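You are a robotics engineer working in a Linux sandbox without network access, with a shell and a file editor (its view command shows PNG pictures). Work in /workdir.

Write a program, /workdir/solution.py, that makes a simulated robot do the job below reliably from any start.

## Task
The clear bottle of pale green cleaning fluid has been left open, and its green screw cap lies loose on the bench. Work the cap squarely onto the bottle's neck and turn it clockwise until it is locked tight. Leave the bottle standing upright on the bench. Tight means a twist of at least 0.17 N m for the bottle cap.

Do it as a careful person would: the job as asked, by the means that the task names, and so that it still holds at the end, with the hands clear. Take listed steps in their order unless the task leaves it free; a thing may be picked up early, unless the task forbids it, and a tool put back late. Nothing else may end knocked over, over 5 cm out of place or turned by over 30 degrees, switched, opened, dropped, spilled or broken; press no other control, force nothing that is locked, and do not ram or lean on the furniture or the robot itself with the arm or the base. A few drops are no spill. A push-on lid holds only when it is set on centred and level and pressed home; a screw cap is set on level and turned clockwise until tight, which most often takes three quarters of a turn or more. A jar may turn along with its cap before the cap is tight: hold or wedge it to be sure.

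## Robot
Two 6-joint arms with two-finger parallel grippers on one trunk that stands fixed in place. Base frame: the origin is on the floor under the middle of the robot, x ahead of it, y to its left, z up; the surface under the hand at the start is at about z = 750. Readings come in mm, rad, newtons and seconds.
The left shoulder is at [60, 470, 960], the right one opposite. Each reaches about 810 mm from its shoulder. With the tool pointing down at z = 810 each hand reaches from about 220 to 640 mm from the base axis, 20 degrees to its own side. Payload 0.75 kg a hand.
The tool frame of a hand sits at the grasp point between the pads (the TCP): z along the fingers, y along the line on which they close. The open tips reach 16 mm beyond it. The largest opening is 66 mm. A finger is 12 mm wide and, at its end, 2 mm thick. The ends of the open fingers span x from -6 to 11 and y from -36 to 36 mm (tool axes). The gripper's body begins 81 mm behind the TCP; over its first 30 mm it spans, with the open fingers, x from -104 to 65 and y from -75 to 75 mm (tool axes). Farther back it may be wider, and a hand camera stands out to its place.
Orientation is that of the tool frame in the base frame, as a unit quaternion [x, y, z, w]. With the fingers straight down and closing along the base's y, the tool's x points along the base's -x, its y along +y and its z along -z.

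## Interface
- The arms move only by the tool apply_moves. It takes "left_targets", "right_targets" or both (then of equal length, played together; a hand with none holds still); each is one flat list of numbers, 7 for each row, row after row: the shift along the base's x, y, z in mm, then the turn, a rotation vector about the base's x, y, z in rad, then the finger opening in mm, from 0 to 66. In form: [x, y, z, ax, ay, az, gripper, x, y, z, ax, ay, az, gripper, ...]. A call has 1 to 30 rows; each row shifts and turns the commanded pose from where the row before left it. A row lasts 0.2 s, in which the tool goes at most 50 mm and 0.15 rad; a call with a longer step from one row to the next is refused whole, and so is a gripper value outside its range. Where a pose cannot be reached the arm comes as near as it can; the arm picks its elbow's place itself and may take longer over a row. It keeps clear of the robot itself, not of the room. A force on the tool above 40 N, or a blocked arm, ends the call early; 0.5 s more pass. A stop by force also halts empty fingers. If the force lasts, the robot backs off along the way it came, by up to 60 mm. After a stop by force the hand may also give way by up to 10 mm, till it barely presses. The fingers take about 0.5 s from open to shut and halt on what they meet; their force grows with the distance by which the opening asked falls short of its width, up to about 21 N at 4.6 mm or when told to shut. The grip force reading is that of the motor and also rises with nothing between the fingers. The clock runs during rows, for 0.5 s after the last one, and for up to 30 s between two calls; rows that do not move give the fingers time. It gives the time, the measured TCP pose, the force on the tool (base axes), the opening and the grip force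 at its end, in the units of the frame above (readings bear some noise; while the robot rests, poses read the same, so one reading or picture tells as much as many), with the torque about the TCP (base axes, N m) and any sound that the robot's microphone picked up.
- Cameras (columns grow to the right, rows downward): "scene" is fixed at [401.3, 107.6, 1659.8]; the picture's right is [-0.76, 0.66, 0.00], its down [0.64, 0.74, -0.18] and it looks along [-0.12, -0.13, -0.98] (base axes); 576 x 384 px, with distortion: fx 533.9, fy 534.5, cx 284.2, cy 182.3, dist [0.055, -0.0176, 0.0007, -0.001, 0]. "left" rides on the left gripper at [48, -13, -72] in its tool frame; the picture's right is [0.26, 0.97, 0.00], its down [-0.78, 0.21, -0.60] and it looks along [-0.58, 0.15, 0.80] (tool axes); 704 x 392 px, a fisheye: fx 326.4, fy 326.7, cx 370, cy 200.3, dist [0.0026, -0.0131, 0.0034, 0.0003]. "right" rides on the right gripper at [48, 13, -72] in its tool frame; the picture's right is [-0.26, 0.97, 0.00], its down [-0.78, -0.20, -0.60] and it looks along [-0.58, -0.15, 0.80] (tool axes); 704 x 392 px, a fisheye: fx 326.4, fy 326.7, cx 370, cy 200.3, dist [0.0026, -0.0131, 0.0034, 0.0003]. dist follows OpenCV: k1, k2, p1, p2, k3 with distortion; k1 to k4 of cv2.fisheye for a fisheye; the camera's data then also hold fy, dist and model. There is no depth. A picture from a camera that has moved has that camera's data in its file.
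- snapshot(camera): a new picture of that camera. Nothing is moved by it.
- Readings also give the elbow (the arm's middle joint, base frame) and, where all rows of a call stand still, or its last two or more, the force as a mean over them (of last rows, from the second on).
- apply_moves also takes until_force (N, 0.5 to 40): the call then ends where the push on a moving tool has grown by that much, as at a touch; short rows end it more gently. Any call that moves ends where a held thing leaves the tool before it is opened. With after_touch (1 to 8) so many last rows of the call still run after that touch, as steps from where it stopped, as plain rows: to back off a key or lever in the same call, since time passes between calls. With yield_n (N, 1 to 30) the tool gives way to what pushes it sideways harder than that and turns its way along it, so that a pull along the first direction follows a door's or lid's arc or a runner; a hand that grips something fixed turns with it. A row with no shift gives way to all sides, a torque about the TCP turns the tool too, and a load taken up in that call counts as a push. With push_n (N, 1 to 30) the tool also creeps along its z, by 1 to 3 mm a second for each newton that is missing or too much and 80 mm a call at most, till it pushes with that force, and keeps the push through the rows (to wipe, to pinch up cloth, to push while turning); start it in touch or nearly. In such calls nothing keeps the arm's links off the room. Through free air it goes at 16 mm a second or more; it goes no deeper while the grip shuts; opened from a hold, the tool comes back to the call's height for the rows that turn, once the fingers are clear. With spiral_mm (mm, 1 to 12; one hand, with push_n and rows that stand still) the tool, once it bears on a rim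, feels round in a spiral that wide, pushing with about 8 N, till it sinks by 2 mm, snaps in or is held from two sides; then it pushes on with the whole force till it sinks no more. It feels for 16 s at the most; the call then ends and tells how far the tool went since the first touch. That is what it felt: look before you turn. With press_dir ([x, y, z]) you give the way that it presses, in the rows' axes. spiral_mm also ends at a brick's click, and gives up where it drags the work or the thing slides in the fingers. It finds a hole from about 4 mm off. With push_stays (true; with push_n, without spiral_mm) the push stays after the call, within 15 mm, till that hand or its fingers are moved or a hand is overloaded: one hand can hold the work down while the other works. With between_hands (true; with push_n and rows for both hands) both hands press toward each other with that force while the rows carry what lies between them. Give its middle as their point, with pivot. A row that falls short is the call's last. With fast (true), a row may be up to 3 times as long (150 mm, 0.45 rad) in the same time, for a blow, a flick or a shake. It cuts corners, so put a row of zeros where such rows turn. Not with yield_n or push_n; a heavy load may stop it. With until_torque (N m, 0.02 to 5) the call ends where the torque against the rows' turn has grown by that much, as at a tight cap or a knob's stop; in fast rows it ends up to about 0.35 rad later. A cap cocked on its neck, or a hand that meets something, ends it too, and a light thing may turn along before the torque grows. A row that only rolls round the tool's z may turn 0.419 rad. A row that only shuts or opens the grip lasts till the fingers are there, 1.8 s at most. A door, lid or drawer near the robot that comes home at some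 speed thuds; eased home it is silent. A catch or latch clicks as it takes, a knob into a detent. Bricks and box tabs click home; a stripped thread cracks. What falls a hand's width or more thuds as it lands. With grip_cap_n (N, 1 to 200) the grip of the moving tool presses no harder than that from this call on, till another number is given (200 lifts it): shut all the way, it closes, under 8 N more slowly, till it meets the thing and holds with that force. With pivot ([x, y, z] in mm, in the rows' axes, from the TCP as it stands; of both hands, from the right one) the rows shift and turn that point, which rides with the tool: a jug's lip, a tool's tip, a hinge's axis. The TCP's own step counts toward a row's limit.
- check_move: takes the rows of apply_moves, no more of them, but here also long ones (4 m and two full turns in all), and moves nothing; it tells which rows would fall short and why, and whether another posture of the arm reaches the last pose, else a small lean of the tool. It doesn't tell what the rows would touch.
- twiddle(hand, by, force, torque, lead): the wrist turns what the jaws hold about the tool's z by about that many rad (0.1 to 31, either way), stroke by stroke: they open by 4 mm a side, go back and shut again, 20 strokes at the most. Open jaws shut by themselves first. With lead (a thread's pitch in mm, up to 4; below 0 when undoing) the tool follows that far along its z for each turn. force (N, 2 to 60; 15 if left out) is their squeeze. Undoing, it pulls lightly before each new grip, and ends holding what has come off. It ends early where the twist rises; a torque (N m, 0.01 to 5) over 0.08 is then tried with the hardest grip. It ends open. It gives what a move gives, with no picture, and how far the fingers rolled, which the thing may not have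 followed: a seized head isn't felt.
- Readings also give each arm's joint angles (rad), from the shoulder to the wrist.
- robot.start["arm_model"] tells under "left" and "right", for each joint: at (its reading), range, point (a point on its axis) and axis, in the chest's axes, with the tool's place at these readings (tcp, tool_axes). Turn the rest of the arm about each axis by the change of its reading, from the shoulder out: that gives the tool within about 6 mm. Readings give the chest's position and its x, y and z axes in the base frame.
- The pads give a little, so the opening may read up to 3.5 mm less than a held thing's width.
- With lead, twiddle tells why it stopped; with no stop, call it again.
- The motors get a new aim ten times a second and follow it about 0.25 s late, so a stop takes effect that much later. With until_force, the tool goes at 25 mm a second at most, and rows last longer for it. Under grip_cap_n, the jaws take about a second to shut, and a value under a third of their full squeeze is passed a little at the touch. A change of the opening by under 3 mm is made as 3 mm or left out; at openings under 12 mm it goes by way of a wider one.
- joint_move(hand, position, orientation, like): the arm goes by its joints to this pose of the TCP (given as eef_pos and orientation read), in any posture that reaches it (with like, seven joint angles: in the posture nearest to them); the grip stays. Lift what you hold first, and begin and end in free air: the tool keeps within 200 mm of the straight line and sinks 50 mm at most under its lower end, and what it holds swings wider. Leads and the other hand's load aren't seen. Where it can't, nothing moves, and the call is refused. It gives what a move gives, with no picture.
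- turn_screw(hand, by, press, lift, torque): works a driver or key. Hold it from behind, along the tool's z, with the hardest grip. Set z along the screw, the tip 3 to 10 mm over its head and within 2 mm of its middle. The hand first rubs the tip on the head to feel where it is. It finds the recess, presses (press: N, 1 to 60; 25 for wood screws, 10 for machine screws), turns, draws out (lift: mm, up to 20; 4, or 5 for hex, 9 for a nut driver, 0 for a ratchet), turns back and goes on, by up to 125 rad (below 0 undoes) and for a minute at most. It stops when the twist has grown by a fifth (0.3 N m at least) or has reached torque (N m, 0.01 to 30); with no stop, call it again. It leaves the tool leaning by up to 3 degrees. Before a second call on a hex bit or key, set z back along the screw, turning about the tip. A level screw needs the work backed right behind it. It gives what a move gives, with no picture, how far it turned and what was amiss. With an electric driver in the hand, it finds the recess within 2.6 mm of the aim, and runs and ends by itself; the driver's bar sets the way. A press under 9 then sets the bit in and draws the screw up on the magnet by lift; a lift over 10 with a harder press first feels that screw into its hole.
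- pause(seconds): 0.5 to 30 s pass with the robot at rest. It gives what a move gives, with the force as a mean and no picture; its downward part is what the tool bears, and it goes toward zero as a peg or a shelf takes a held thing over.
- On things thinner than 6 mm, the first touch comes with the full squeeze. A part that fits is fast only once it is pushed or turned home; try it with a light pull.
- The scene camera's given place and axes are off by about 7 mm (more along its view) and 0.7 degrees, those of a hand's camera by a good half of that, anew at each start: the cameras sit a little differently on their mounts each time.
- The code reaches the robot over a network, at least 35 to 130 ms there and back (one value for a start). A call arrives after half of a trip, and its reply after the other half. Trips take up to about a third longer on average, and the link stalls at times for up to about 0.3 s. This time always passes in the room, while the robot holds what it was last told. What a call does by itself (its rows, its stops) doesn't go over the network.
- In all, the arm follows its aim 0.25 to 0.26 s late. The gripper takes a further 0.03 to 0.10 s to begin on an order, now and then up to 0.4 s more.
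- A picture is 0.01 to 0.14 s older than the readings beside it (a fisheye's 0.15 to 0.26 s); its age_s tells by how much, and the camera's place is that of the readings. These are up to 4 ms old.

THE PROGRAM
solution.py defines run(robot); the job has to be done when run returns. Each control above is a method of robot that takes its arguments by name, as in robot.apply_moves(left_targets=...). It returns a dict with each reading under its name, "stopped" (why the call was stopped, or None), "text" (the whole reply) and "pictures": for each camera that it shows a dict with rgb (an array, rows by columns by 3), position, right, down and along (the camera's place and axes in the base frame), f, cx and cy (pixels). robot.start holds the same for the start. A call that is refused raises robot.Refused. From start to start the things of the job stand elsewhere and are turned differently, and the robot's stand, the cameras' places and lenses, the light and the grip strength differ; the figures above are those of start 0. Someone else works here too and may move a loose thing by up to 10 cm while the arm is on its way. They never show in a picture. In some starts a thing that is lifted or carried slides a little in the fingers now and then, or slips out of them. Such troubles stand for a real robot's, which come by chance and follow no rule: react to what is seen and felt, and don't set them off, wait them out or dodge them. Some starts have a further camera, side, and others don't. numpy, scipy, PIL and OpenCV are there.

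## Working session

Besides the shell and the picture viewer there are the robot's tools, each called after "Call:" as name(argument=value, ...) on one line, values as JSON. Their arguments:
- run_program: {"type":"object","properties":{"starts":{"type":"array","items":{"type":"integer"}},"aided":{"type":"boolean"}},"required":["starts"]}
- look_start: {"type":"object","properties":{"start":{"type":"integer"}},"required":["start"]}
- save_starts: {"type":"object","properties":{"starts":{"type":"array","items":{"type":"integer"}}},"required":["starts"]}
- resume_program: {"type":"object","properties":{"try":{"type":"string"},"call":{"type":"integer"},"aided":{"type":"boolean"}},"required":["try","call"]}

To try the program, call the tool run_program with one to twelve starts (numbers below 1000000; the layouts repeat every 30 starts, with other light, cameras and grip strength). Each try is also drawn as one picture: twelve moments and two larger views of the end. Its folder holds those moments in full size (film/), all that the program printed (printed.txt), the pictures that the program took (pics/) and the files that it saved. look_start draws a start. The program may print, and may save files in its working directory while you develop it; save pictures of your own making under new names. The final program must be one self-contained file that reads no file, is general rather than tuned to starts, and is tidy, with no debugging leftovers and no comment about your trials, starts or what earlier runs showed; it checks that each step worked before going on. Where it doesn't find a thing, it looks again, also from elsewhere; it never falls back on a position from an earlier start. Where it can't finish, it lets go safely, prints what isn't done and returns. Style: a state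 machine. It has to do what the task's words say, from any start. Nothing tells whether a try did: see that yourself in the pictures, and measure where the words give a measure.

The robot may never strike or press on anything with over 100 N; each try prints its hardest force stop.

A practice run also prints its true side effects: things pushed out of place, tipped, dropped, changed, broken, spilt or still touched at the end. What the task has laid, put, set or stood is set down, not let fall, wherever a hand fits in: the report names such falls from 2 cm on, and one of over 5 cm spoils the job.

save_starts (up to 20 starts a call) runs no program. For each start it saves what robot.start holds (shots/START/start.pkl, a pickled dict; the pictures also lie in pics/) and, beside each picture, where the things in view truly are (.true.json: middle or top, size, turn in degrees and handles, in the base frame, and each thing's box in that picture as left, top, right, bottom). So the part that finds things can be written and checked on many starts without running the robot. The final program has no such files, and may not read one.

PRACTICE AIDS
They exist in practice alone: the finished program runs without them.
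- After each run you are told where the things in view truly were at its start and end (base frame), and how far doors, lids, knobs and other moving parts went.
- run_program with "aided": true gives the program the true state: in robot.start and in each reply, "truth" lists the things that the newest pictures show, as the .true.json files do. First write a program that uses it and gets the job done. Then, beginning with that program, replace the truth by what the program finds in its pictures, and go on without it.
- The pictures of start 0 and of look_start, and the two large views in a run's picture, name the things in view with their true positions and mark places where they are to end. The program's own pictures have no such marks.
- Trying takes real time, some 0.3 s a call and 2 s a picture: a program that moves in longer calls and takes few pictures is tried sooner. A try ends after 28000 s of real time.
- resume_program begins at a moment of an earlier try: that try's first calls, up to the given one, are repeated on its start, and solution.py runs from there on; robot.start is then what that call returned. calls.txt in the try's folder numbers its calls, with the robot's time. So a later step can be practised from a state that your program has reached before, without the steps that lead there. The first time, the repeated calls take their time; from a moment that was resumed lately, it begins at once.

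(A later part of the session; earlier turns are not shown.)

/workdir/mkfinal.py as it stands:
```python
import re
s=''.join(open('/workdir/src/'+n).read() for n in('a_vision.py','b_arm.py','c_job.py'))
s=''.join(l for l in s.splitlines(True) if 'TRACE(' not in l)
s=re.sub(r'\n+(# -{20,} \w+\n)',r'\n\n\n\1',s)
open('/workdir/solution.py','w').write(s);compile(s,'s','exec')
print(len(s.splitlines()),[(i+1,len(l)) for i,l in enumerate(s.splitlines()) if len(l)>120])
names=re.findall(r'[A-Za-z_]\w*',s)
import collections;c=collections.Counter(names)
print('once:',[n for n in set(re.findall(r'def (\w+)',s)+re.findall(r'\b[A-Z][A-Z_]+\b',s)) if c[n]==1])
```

Call:
run_program(starts=[16,3,7], aided=true)

```text
start 16: the program ran to its end; ended at 425 s after 270 calls; force stops 0; side effects: none; picture: runs/028_start16/film.png
truly, at the start (base frame, mm): cleaning fluid bottle middle [347.0, 70.0, 839.0], turned -117.0 degrees; fan rotor middle [547.0, 360.0, 1156.0], turned to -0.2 degrees (shut 0.0, open 360.0); fan dial middle [516.0, 431.0, 951.0], turned to 0.0 degrees (shut 0.0, open 120.0); tilting fan head middle [547.0, 389.0, 1157.0], turned to -0.0 degrees (shut 0.0, open 30.0); bottle cap middle [420.0, -100.0, 758.0], turned -90.0 degrees; table fan middle [551.0, 424.0, 935.0], turned -90.0 degrees; speaker module middle [649.0, 156.0, 800.0], turned -85.0 degrees; opened phone middle [697.0, 180.0, 800.0], turned -85.0 degrees; logic board middle [707.0, 173.0, 799.0], turned -85.0 degrees; opened phone middle [709.0, 178.0, 793.0], turned -81.0 degrees; mobile phone middle [710.0, 174.0, 786.0], turned -88.0 degrees; speaker module middle [642.0, -127.0, 789.0], turned -88.0 degrees; inline switch middle [716.0, 251.0, 761.0],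 turned -78.0 degrees; ribbed parts tray middle [726.0, 238.0, 752.0], turned -90.0 degrees
truly, at the end (base frame, mm): cleaning fluid bottle middle [363.0, -71.0, 839.0], turned -132.0 degrees; bottle cap middle [363.0, -71.0, 923.0], turned 86.0 degrees; speaker module middle [649.0, 156.0, 800.0], turned -85.0 degrees; speaker module middle [642.0, -127.0, 789.0], turned -88.0 degrees; opened phone middle [692.0, -106.0, 789.0], turned -88.0 degrees; opened phone middle [697.0, 180.0, 800.0], turned -85.0 degrees; logic board middle [707.0, 173.0, 799.0], turned -85.0 degrees; logic board middle [702.0, -114.0, 788.0], turned -88.0 degrees; opened phone middle [709.0, 178.0, 793.0], turned -81.0 degrees; mobile phone middle [710.0, 174.0, 786.0], turned -88.0 degrees; tweezer arm middle [709.0, -236.0, 792.0], turned to 3.2 degrees (shut 0.0, open 3.0)
truly, parts that move: fan rotor turns from 0 (shut) to 360 (open) degrees: -0.2 at the start, -0.2 to -0.2 on the way, -0.2 at the end; fan dial turns from 0 (shut) to 120 (open) degrees: 0 at the start, 0 to 0 on the way, 0 at the end; tilting fan head turns from 0 (shut) to 30 (open) degrees: -0 at the start, -0 to -0 on the way, -0 at the end; tweezer arm turns from 0 (shut) to 3 (open) degrees: 3.2 at the start, 3.2 to 3.2 on the way, 3.2 at the end; lamp switch turns from -12 (shut) to 12 (open) degrees: 12 at the start, 12 to 12 on the way, 12 at the end; left folding leg turns from 0 (shut) to 102 (open) degrees: 0.1 at the start, 0.1 to 0.1 on the way, 0.1 at the end; right folding leg turns from 0 (shut) to 102 (open) degrees: 0.1 at the start, 0.1 to 0.1 on the way, 0.1 at the end; cross screwdriver swivel turns from 0 (shut) to 360 (open) degrees: -1.6 at the start, -1.6 to -1.6 on the way, -1.6 at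 the end
perch
check_seat: the cap does not sit squarely
Done: the cap is tight after 291 degrees, at 0.40 N m.

start 3: the program ran to its end; ended at 286 s after 204 calls; force stops 0; side effects: none; picture: runs/028_start3/film.png
truly, at the start (base frame, mm): cleaning fluid bottle middle [490.0, 107.0, 839.0], turned 65.0 degrees; bottle cap middle [420.0, -50.0, 758.0], turned -90.0 degrees; fan rotor middle [547.0, 410.0, 1156.0], turned to -0.2 degrees (shut 0.0, open 360.0); tilting fan head middle [547.0, 439.0, 1157.0], turned to -0.0 degrees (shut 0.0, open 30.0); speaker module middle [649.0, 206.0, 800.0], turned -85.0 degrees; speaker module middle [662.0, 201.0, 793.0], turned -81.0 degrees; speaker module middle [642.0, -77.0, 789.0], turned -88.0 degrees; table fan middle [551.0, 474.0, 935.0], turned -90.0 degrees; opened phone middle [697.0, 230.0, 800.0], turned -85.0 degrees; logic board middle [707.0, 223.0, 799.0], turned -85.0 degrees; opened phone middle [709.0, 228.0, 793.0], turned -81.0 degrees; mobile phone middle [710.0, 224.0, 786.0], turned -88.0 degrees; opened phone middle [692.0, -56.0, 789.0], turned -88.0 degrees; logic board middle [702.0, -64.0, 788.0], turned -88.0 degrees; lamp switch middle [716.0, 301.0, 768.0], turned to 12.0 degrees (shut -12.0, open 12.0)
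truly, at the end (base frame, mm): cleaning fluid bottle middle [368.0, -75.0, 839.0], turned 44.0 degrees; bottle cap middle [553.0, 144.0, 767.0], turned -118.0 degrees; speaker module middle [642.0, -77.0, 789.0], turned -88.0 degrees; speaker module middle [649.0, 206.0, 800.0], turned -85.0 degrees; opened phone middle [692.0, -56.0, 789.0], turned -88.0 degrees; logic board middle [702.0, -64.0, 788.0], turned -88.0 degrees; tweezer arm middle [709.0, -186.0, 792.0], turned to 3.2 degrees (shut 0.0, open 3.0); opened phone middle [697.0, 230.0, 800.0], turned -85.0 degrees; logic board middle [707.0, 223.0, 799.0], turned -85.0 degrees; opened phone middle [709.0, 228.0, 793.0], turned -81.0 degrees; mobile phone middle [710.0, 224.0, 786.0], turned -88.0 degrees
truly, parts that move: fan rotor turns from 0 (shut) to 360 (open) degrees: -0.2 at the start, -0.2 to -0.2 on the way, -0.2 at the end; tilting fan head turns from 0 (shut) to 30 (open) degrees: -0 at the start, -0 to -0 on the way, -0 at the end; lamp switch turns from -12 (shut) to 12 (open) degrees: 12 at the start, 12 to 12 on the way, 12 at the end; tweezer arm turns from 0 (shut) to 3 (open) degrees: 3.2 at the start, 3.2 to 3.2 on the way, 3.2 at the end; fan dial turns from 0 (shut) to 120 (open) degrees: 0 at the start, 0 to 0 on the way, 0 at the end; left folding leg turns from 0 (shut) to 102 (open) degrees: 0.1 at the start, 0.1 to 0.1 on the way, 0.1 at the end; right folding leg turns from 0 (shut) to 102 (open) degrees: 0.1 at the start, 0.1 to 0.1 on the way, 0.1 at the end; cross screwdriver swivel turns from 0 (shut) to 360 (open) degrees: -1.6 at the start, -1.6 to -1.6 on the way, -1.6 at the end
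drop
seat_cap: the cap is not in the hand
pick_cap: the cap is out of reach
pick_cap: the cap is out of reach
pick_cap: the cap is out of reach
pick_cap: the cap is out of reach
pick_cap: the cap is out of reach
pick_cap: the cap is out of reach
pick_cap: the cap is out of reach
pick_cap: the cap is out of reach
pick_cap: the cap is out of reach
pick_cap: the cap is out of reach
Not done: the cap is not on the bottle.

start 7: the program ran to its end; ended at 543 s after 335 calls; force stops 0; side effects: none; picture: runs/028_start7/film.png
truly, at the start (base frame, mm): cleaning fluid bottle middle [462.0, 208.0, 839.0], turned -75.0 degrees; bottle cap middle [470.0, 0.0, 758.0], turned -90.0 degrees; fan rotor middle [597.0, 460.0, 1156.0], turned to -0.2 degrees (shut 0.0, open 360.0); tilting fan head middle [597.0, 489.0, 1157.0], turned to -0.0 degrees (shut 0.0, open 30.0); fan dial middle [566.0, 531.0, 951.0], turned to 0.0 degrees (shut 0.0, open 120.0); speaker module middle [692.0, -27.0, 789.0], turned -88.0 degrees; table fan middle [601.0, 524.0, 935.0], turned -90.0 degrees
truly, at the end (base frame, mm): cleaning fluid bottle middle [393.0, -64.0, 839.0], turned -104.0 degrees; bottle cap middle [393.0, -64.0, 923.0], turned 12.0 degrees; speaker module middle [692.0, -27.0, 789.0], turned -88.0 degrees; opened phone middle [742.0, -6.0, 789.0], turned -88.0 degrees; logic board middle [752.0, -14.0, 788.0], turned -88.0 degrees
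truly, parts that move: fan rotor turns from 0 (shut) to 360 (open) degrees: -0.2 at the start, -0.2 to -0.2 on the way, -0.2 at the end; tilting fan head turns from 0 (shut) to 30 (open) degrees: -0 at the start, -0 to -0 on the way, -0 at the end; fan dial turns from 0 (shut) to 120 (open) degrees: 0 at the start, 0 to 0 on the way, 0 at the end; tweezer arm turns from 0 (shut) to 3 (open) degrees: 3.2 at the start, 3.2 to 3.2 on the way, 3.2 at the end; left folding leg turns from 0 (shut) to 102 (open) degrees: 0.1 at the start, 0.1 to 0.1 on the way, 0.1 at the end; lamp switch turns from -12 (shut) to 12 (open) degrees: 12 at the start, 12 to 12 on the way, 12 at the end; right folding leg turns from 0 (shut) to 102 (open) degrees: 0.1 at the start, 0.1 to 0.1 on the way, 0.1 at the end
off
carry_bottle: the left hand does not get to [394.  -3. 838.]
seat_cap: the cap does not go onto the neck
Done: the cap is tight after 274 degrees, at 0.48 N m.
```

```bash
cd /workdir && grep -n "does not get to" runs/028_start7/out.txt | head -2; n=$(grep -n "TROUBLE the left hand does not" runs/028_start7/out.txt | head -1 | cut -d: -f1); sed -n "$((n-14)),$((n+12))p" runs/028_start7/out.txt | cut -c1-260; cat src/z_debug.py
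```

```text
261:TROUBLE the left hand does not get to [394.  -3. 838.]
#161 apply l 4r [0.0 0.0 0.0] [0.0 0.0 0.0] > [385.6 -6.5 832.4] q7 -0. F [-1.5 1.3 -0.3] M [0.08 0.12 0.03] w 61.2 33.2 t 236.7 
===== take_stock
===== carry_bottle
#163 snap left ('bottle', [411.0, 3.0, 839.0], -97.0, 0) ('le cap', [392.0, -238.0, 775.0], -101.0, 24)
#164 apply l 7r [0.2 0.1 11.9] [0.0 -0.1 0.0] > [384.9 -5.2 834.4] q7 -0.01 F [4.3 -5.1 -7.0] M [0.39 0.24 0.0] w 61.2 32.4 t 239.9 
      miss [-1.08  1.25 -9.93  0.89  0.58 -0.01] of [ 0.  0. 12.]
#165 apply l 6r [1.0 -1.2 9.9] [-0.9 -0.6 0.0] > [386.6 -8.4 853.7] q7 -0. F [1.4 -0.9 -1.3] M [0.2 0.15 -0.01] w 61.2 32.9 t 242.2 
      miss [ 0.71 -2.12  9.44 -0.55 -0.48 -0.06] of [ 1.08 -1.25  9.93]
#166 apply l 6r [-0.7 2.0 -9.4] [0.5 0.5 0.0] > [386.9 -8.4 853.5] q7 -0.01 F [-0.6 1.2 0.8] M [-0.27 -0.18 -0.09] w 61.2 32.7 t 244.1 
      miss [ 1.21 -2.09  9.18 -1.26 -0.88  0.06] of [-0.71  2.12 -9.44]
#167 apply l 6r [-1.0 2.0 -9.2] [1.3 0.8 -0.0] > [387.0 -9.0 853.3] q7 -0. F [-0.5 0.5 6.8] M [-0.06 -0.12 -0.14] w 61.2 32.9 t 245.9 
      miss [ 1.31 -2.71  9.04 -1.   -0.81 -0.25] of [-1.21  2.09 -9.18]
#168 apply l 6r [-1.1 2.6 -9.0] [1.0 0.8 0.3] > [387.1 -9.0 853.3] q7 -0.01 F [0.6 -2.4 7.6] M [-0.64 -0.42 0.04] w 61.2 33.2 t 247.7 
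      miss [ 1.31 -2.7   8.99 -0.91 -0.86  0.01] of [-1.31  2.71 -9.04]
TROUBLE the left hand does not get to [394.  -3. 838.]
===== stand_bottle
#169 apply l 5r [-0.1 -0.0 -5.0] [-0.0 0.0 -0.0] > [387.8 -9.6 853.2] q7 -0.01 F [-2.6 2.6 16.4] M [0.16 0.08 0.07] w 61.2 32.5 t 249.3 
      miss [ 0.82 -0.59  4.9  -0.36 -0.19 -0.05] of [ 0.  0. -5.]
#170 apply l 4r [0.0 0.0 0.0] [0.0 0.0 0.0] > [385.9 -5.6 834.3] q7 -0.01 F [2.4 -3.7 2.8] M [-0.27 -0.16 0.04] w 66. 0. t 250.7 
#171 apply l 17r [-38.8 52.6 0.4] [-0.3 0.5 -0.3] > [345.7 50.7 826.1] q7 -0.01 F [3.0 -3.0 -2.8] M [0.18 0.12 0.02] w 66. 0.1 t 254.7 
      miss [-1.44  3.82 -8.61  0.86  0.54  0.12] of [-37.49  53.1    0.  ]
===== grip_bottle
#172 apply l 4r [3.0 -8.8 5.6] [-1.5 -0.8 -0.2] > [348.0 43.1 830.6] q7 -0. F [-3.0 3.7 -0.4] M [-0.12 -0.05 0.03] w 66. 0. t 256.1 
      miss [-0.79  1.23 -1.15  0.32  0.4   0.24] of [ 3.13 -8.93  5.62]
#174 snap left ('bottle', [412.0, 2.0, 839.0], -100.0, 0) ('le cap', [392.0, -238.0, 775.0], -101.0, 24)
near ring [395.97  -6.88 908.85] [ 0.   0.  57.3] 0.77 0.54
#175 apply l 10r [18.0 -24.5 0.6] [-0.1 -0.6 -0.1] > [366.6 19.1 829.2] q7 -0.01 F [-1.0 3.9 -1.8] M [-0.12 -0.07 -0.05] w 66. 0. t 260.1 

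# ---- debugging wrapper (not part of the final program)
import pickle as _pk, traceback as _tb, time as _time
_OUT=open('out.txt','w');_LOG=[]
def TRACE(*a):
    def f(x):
        if isinstance(x,(np.ndarray,float,np.floating)): return np.array2string(np.asarray(x,float),precision=2,suppress_small=True,max_line_width=300)
        return str(x)
    print(*[f(x) for x in a],file=_OUT,flush=True)
class _Spy:
    def __init__(s,r): s._r=r;s.start=r.start;s.Refused=r.Refused;s.last=dict(r.start);_LOG.append(('start',{},dict(r.start)))
    def __getattr__(s,name):
        def f(**kw):
            try: o=getattr(s._r,name)(**kw)
            except s.Refused as e: TRACE('REFUSED',name,e);raise
            _LOG.append((name,kw,{k:v for k,v in o.items() if k!='pictures' or name=='snapshot'}));n=len(_LOG)-1
            if name=='snapshot':
                TRACE(f'#{n} snap',kw['camera'],*[(t['name'][-6:],t['centre'],t.get('yaw'),t.get('tilt'),*[(k,v) for k,v in t.items() if k not in('name','centre','size','yaw','tilt','foot_top_z','box')]) for t in o.get('truth',[]) if t['name'] in('bottle cap','cleaning fluid bottle')])
            elif name=='pause': pass
            elif name=='check_move': TRACE(f'#{n} check',o['text'][:150])
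            else:
                hs=[kw['hand']] if 'hand' in kw else [h for h in('left','right') if h+'_targets' in kw] or ['right']
                for h in hs:
                    d=''
                    if h+'_targets' in kw:
                        r=np.reshape(kw[h+'_targets'],(-1,7));d='%dr [%s] [%s]'%(len(r),' '.join('%.1f'%v for v in r[:,:3].sum(0)),' '.join('%.1f'%v for v in r[:,3:6].sum(0)/DEG))
                    j=lambda v:'['+' '.join(str(x) for x in v)+']'
                    TRACE(f'#{n}',name[:5],h[0],d,*[f'{k}={v}' for k,v in kw.items() if not isinstance(v,(list,str))],'>',j(o[h+'_eef_pos']),'q7',o[h+'_joint angles'][6],'F',j(o[h+'_wrist_force']),'M',j(o[h+'_moment']),'w',o[h+'_width'],o[h+'_grasp_force'],'t',o['t'],o['stopped'] or '')
                ex=[l for l in o['text'].split('\n') if not l.startswith(('t:','left_','right_','chest','left joints allow','right joints allow'))]
                if ex: TRACE('     ',ex)
            return o
        return f
_run=run
def run(robot):
    try: _run(_Spy(robot))
    except BaseException: TRACE(_tb.format_exc());raise
    finally: _pk.dump(_LOG,open('log.pkl','wb'));TRACE('cpu',_time.process_time())
```

```bash
cd /workdir && cat src/a_vision.py
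```

```text
"""Screw the loose green cap onto the bottle of cleaning fluid."""
from collections import namedtuple
from itertools import combinations

import cv2
import numpy as np
from scipy.ndimage import map_coordinates
from scipy.optimize import least_squares
from scipy.spatial.transform import Rotation

# Lengths are in mm, angles in rad, forces in N and torques in N m.
BENCH_Z = 750.0
BOTTLE_RADIUS, BOTTLE_HEIGHT = 32.0, 178.0
Part = namedtuple("Part", "radius height level solid")
CAP = Part(16.65, 15.2, 8.0, True)
RING = Part(16.85, 1.2, 160.0, False)       # the green ring at the foot of the bottle's neck
CAPPED = Part(16.7, 21.7, 169.2, True)      # ring and tight cap as one
Sighting = namedtuple("Sighting", "centre axis share")
OPEN, LOOSE, SHUT = 66.0, 48.0, 0.0

X, Y, Z = np.eye(3)
DEG = np.pi / 180
STILL = np.zeros(6)
LEVERS = np.array([1, 1, 1, 200, 200, 200])     # makes a step's turn comparable with its shift


# ---------------------------------------------------------------- geometry

def norm(v):
    return np.linalg.norm(v, axis=-1)


def unit(v):
    return v / np.maximum(norm(v), 1e-9)[..., None]


def turn(rotvec):
    return Rotation.from_rotvec(rotvec).as_matrix()


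def rotvec(matrix):
    return Rotation.from_matrix(matrix).as_rotvec()


def angle(a, b):
    return float(np.arccos(np.clip(unit(a) @ unit(b), -1, 1)))


def align(a, b):
    """The smallest turn that takes direction a to direction b."""
    return turn(unit(np.cross(a, b)) * angle(a, b))


def at_height(point, z):
    return np.array([point[0], point[1], z], float)


def spokes(axis, count):
    """Unit vectors spread evenly round an axis."""
    u = unit(np.cross(axis, Y if abs(axis[1]) < 0.9 else X))
    a = np.arange(count)[:, None] * 2 * np.pi / count
    return np.cos(a) * u + np.sin(a) * np.cross(axis, u)


def lattice(*steps):
    return np.stack(np.meshgrid(*steps), -1).reshape(-1, len(steps))


def tamed(misses):
    """Residuals for a least squares fit in which outliers count little."""
    return 0.5 * np.sign(misses) * np.sqrt(np.log1p(misses ** 2))


def attitude(azimuth, pitch, roll=0.0):
    """Tool axes for fingers that point along azimuth, pitch below the horizontal."""
    return turn(Z * azimuth) @ turn(Y * (pitch + np.pi / 2)) @ turn(Z * roll)


class Pose(namedtuple("Pose", "p R")):
    """A place and a rotation matrix whose columns are the axes."""

    def __matmul__(self, other):
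        return Pose(self.at(other.p), self.R @ other.R)

    def at(self, local):
        return self.p + np.asarray(local, float) @ self.R.T

    def inverse(self):
        return Pose(-self.p @ self.R, self.R.T)

    def shifted(self, shift):
        return Pose(self.p + shift, self.R)

    def rolled(self, roll):
        return Pose(self.p, self.R @ turn(Z * roll))

    def step_to(self, other):
        """The shift and the turn, in base axes, that lead to another pose."""
        return np.append(other.p - self.p, rotvec(other.R @ self.R.T))

    def stepped(self, step):
        return Pose(self.p + step[:3], turn(step[3:]) @ self.R)


# ------------------------------------------------------------------ vision

class View:
    """A picture together with its camera's lens and pose."""

    def __init__(self, picture):
        axes = np.array([picture["right"], picture["down"], picture["along"]]).T
        self.pose = Pose(np.array(picture["position"], float), turn(rotvec(axes)))
        self.focal = np.array([picture["f"], picture.get("fy", picture["f"])])
        self.centre = np.array([picture["cx"], picture["cy"]])
        self.dist = np.array(picture.get("dist", np.zeros(5)), float)
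        self.fisheye = picture.get("model") == "fisheye"
        self.rgb = np.ascontiguousarray(picture["rgb"], np.uint8)
        smooth = cv2.GaussianBlur(self.rgb.astype(np.float32), (0, 0), 0.7)
        r, g, b = self.channels = np.moveaxis(smooth + 8, 2, 0)
        self.light = smooth.max(2)
        self.green = np.log(g / np.maximum(r, b))
        self.chroma = g - np.maximum(r, b)

    def scale(self, points):
        """Pixels to the mm at these points."""
        return self.focal[0] / norm(points - self.pose.p)

    def _distort(self, xy):
        k = self.dist
        r2 = (xy ** 2).sum(-1, keepdims=True)
        if self.fisheye:
            return xy * (1 + r2 * (k[0] + r2 * (k[1] + r2 * (k[2] + r2 * k[3]))))
        skew = k[[3, 2]]
        return xy * (1 + r2 * (k[0] + r2 * (k[1] + r2 * k[4])) + 2 * (xy @ skew)[..., None]) + r2 * skew

    def project(self, points):
        local = self.pose.inverse().at(points)
        xy, depth = local[..., :2], local[..., 2]
        if self.fisheye:
            xy = unit(xy) * np.arctan2(norm(xy), depth)[..., None]
        else:
            xy = xy / np.maximum(depth, norm(xy))[..., None]
        return self._distort(xy) * self.focal + self.centre

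    def bearings(self, pixels):
        """Sight lines through pixels, in the camera's axes."""
        xy = goal = (np.asarray(pixels, float) - self.centre) / self.focal
        for _ in range(8):
            xy = xy + goal - self._distort(xy)
        r = norm(xy)[..., None]
        if self.fisheye:
            return np.concatenate([unit(xy) * np.sin(r), np.cos(r)], -1)
        return unit(np.concatenate([xy, np.ones_like(r)], -1))

    @staticmethod
    def sample(image, pixels):
        """Image values at pixels; NaN outside the picture."""
        return map_coordinates(image, [pixels[..., 1], pixels[..., 0]], order=1, cval=np.nan)


def edge_offsets(profiles, steps, contrast):
    """Where each profile passes half way from its first level to its last; NaN if it doesn't."""
    first, last = profiles[:, :3].mean(1), profiles[:, -3:].mean(1)
    found = np.full(len(profiles), np.nan)
    for i in np.flatnonzero(last - first > contrast):
        rise = profiles[i] - (first[i] + last[i]) / 2
        k = int(np.argmin(np.cumsum(rise)[:-1]))
        found[i] = np.interp(0, rise[k:k + 2], steps[k:k + 2])
    return found


def silhouette(view, part, centre, axis, count):
    """Pixels along the outline of a part (or of many, for many centres) and their outward normals."""
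    out = spokes(axis, count)
    centre = centre[..., None, :]
    sight = centre + part.radius * out - view.pose.p
    end = np.where(((sight * out).sum(-1) < 0) == (sight @ axis < 0), -0.5, 0.5)
    hub = centre + end[..., None] * part.height * axis
    pixels = view.project(hub + part.radius * out)
    along = view.project(hub + part.radius * out + 0.1 * np.cross(axis, out)) - pixels
    normal = unit(along[..., ::-1] * [1, -1])
    return pixels, normal * np.sign((normal * (pixels - view.project(hub))).sum(-1, keepdims=True))


def likeness(view, part, centres, axis):
    """How much of a green outline shows where the part would have it, for each of the centres."""
    pixels, normal = silhouette(view, part, centres, axis, 24)
    step = normal * np.maximum(1.5 * view.scale(centres), 1.0)[:, None, None]
    rim, outside = view.sample(view.green, pixels - step), view.sample(view.green, pixels + 1.7 * step)
    score = np.nan_to_num(np.clip((rim - outside) / 0.15, -0.3, 1)).mean(1)
    inner = 0.4 * pixels + 0.6 * view.project(centres)[:, None]
    filled = (view.sample(view.chroma, inner) > 0.7 * np.maximum(view.sample(view.chroma, pixels - step), 8)).mean(1)
    return score * np.minimum(2 * (filled if part.solid else 1 - filled), 1)


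def green_edges(view, pixels, normal, reach):
    """Where green ends along each normal, within reach of its pixel; NaN if it doesn't."""
    steps = np.arange(-reach - 2, reach + 2.1, 0.5)
    lines = pixels[:, None] + steps[:, None] * normal[:, None]
    colour = np.stack([view.sample(channel, lines) for channel in view.channels], -1)
    green = view.sample(view.green, lines)
    ending = np.clip((green[:, :-8] - green[:, 8:] - np.maximum(green[:, 8:] - 0.1, 0)) / 0.1, 0, 1)
    strength = np.nan_to_num(norm(colour[:, 5:-3] - colour[:, 3:-5]) * ending)
    peak = steps[4 + strength.argmax(1)]
    weight = strength ** 2 * (np.abs(steps[4:-4] - peak[:, None]) < 1.6) + 1e-9
    offset = np.where(strength.max(1) > 6, weight @ steps[4:-4] / weight.sum(1), np.nan)
    return pixels + offset[:, None] * normal


def likeliest(view, part, centres, axis):
    batches = np.array_split(centres, len(centres) // 3000 + 1)
    scores = np.concatenate([likeness(view, part, batch, axis) for batch in batches])
    return centres[np.argmax(scores)], scores.max()


def fit_part(views, part, centre, axis, shifts, tilts=()):
    """Fit the part's outline to its edges in the views; shifts and tilts are the guess's likely errors."""
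    guess = np.append(centre, axis)
    leeway = np.array([(*shift, 0, 0, 0) for shift in shifts] + [(0, 0, 0, *tilt) for tilt in tilts])

    def outlines(x):
        place = guess + x @ leeway
        return [silhouette(view, part, place[:3], unit(place[3:]), 72) for view in views]

    def misses(x, edges):
        return np.concatenate([((edge - pixels) * normal).sum(1) / max(0.15 * view.scale(centre), 0.35)
                               for view, edge, (pixels, normal) in zip(views, edges, outlines(x))])

    def cost(x, edges):
        return np.append(tamed(np.nan_to_num(misses(x, edges))), x)

    x = np.zeros(len(leeway))
    for reach in (3.5, 2.5, 1.5):
        edges = [green_edges(view, *outline, max(reach * view.scale(centre), 2.0))
                 for view, outline in zip(views, outlines(x))]
        x = least_squares(cost, x, args=(edges,), max_nfev=30).x
    place = guess + x @ leeway
    return Sighting(place[:3], unit(place[3:]), float((np.abs(misses(x, edges)) < 2.5).mean()))


def find_near(view, part, guess, axis, shifts, tilts=()):
    """A sighting of the part within about twice the likely errors of a guess, or None."""
    spread = lattice(*[np.linspace(-2, 2, max(2 * int(size) + 1, 11)) for size in norm(shifts)])
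    centre, score = likeliest(view, part, guess + spread @ shifts, axis)
    seen = fit_part([view], part, centre, axis, shifts, tilts)
    TRACE("near", "cap" if part.solid else "ring", seen.centre, seen.axis / DEG, score, seen.share)
    return seen if score > 0.4 and seen.share > (0.4 if part.solid else 0.25) else None


def find_on_bench(view, part):
    """The centre of the cap that lies flat, or of the standing bottle's ring, anywhere within reach; or None."""
    centres = lattice(np.arange(190, 660, 2.0), np.arange(-420, 420, 2.0), BENCH_Z + part.level)
    to_green = cv2.distanceTransform((view.green < 0.12).astype(np.uint8), cv2.DIST_L2, 3)
    centres = centres[view.sample(to_green, view.project(centres)) < view.scale(centres) * part.radius]
    if not len(centres):
        return None
    centre, score = likeliest(view, part, centres, Z)
    if not view.fisheye:
        TRACE("scene", "cap" if part.solid else "ring", centre, score)
        return centre if score > (0.75 if part.solid else 0.4) else None
    seen = fit_part([view], part, centre, Z, np.diag([30, 30, 3]))
    TRACE("found", "cap" if part.solid else "ring", seen.centre, score, seen.share)
    return seen.centre if score > 0.45 and seen.share > 0.6 else None


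def shows_hollow(view, centre, axis):
    """Whether the cap is upside down: its inside is much darker than its rim."""
    top = centre + CAP.height / 2 * axis
    rim, inside = (view.sample(view.light, view.project(top + radius * spokes(axis, 36))) for radius in (15.5, 11))
    return np.nanmedian(inside / rim) < 0.72


def bottle_stripe(view, bottle):
    """The colours along the side of the held bottle that faces the camera, one for each mm."""
    towards = unit(bottle.inverse().at(view.pose.p) * [1, 1, 0])
    side = BOTTLE_RADIUS * turn(np.linspace(-0.4, 0.4, 15)[:, None] * Z) @ towards
    pixels = view.project(bottle.at(side + np.arange(-130.0, -30.0)[:, None, None] * Z))
    return np.stack([view.sample(view.green, pixels) * 3, view.sample(np.log(view.light + 8), pixels)], -1).mean(1)


def slid_by(before, after):
    """How far a stripe has shifted downward, in mm."""
    before, after = (np.nan_to_num(stripe[2:] - stripe[:-2]) for stripe in (before, after))
    shifts = np.arange(-5, 31)
    return shifts[np.argmax([(before * np.roll(after, shift, 0)).sum() for shift in shifts])]
```

```bash
cd /workdir && python3 mkfinal.py && grep -n -E "TRACE|open\(|pickle|truth|import" solution.py; grep -n -B2 -A3 "x = fit.x" solution.py; md5sum solution.py
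```

```text
1041 []
once: ['__matmul__', 'RANSAC']
2:from collections import namedtuple
3:from itertools import combinations
5:import cv2
6:import numpy as np
7:from scipy.ndimage import map_coordinates
8:from scipy.optimize import least_squares
9:from scipy.spatial.transform import Rotation
523-            edges = shown_at(x, marks) + offsets.reshape(3, -1, 1) * normal
524-            fit = least_squares(misses, x, args=(scale, edges, normal), max_nfev=30)
525:            x = fit.x
526-        doubt = np.sqrt(np.diag(np.linalg.inv(fit.jac.T @ fit.jac))) * self.SPREAD
527-        self.errors = x * self.SPREAD
528-        return np.median(np.abs(ray_misses(x))) < 0.8 and doubt[3:6].max() < 0.8 * DEG
123d9d1a731cbf61d26c0c1e086c5c92  solution.py
```

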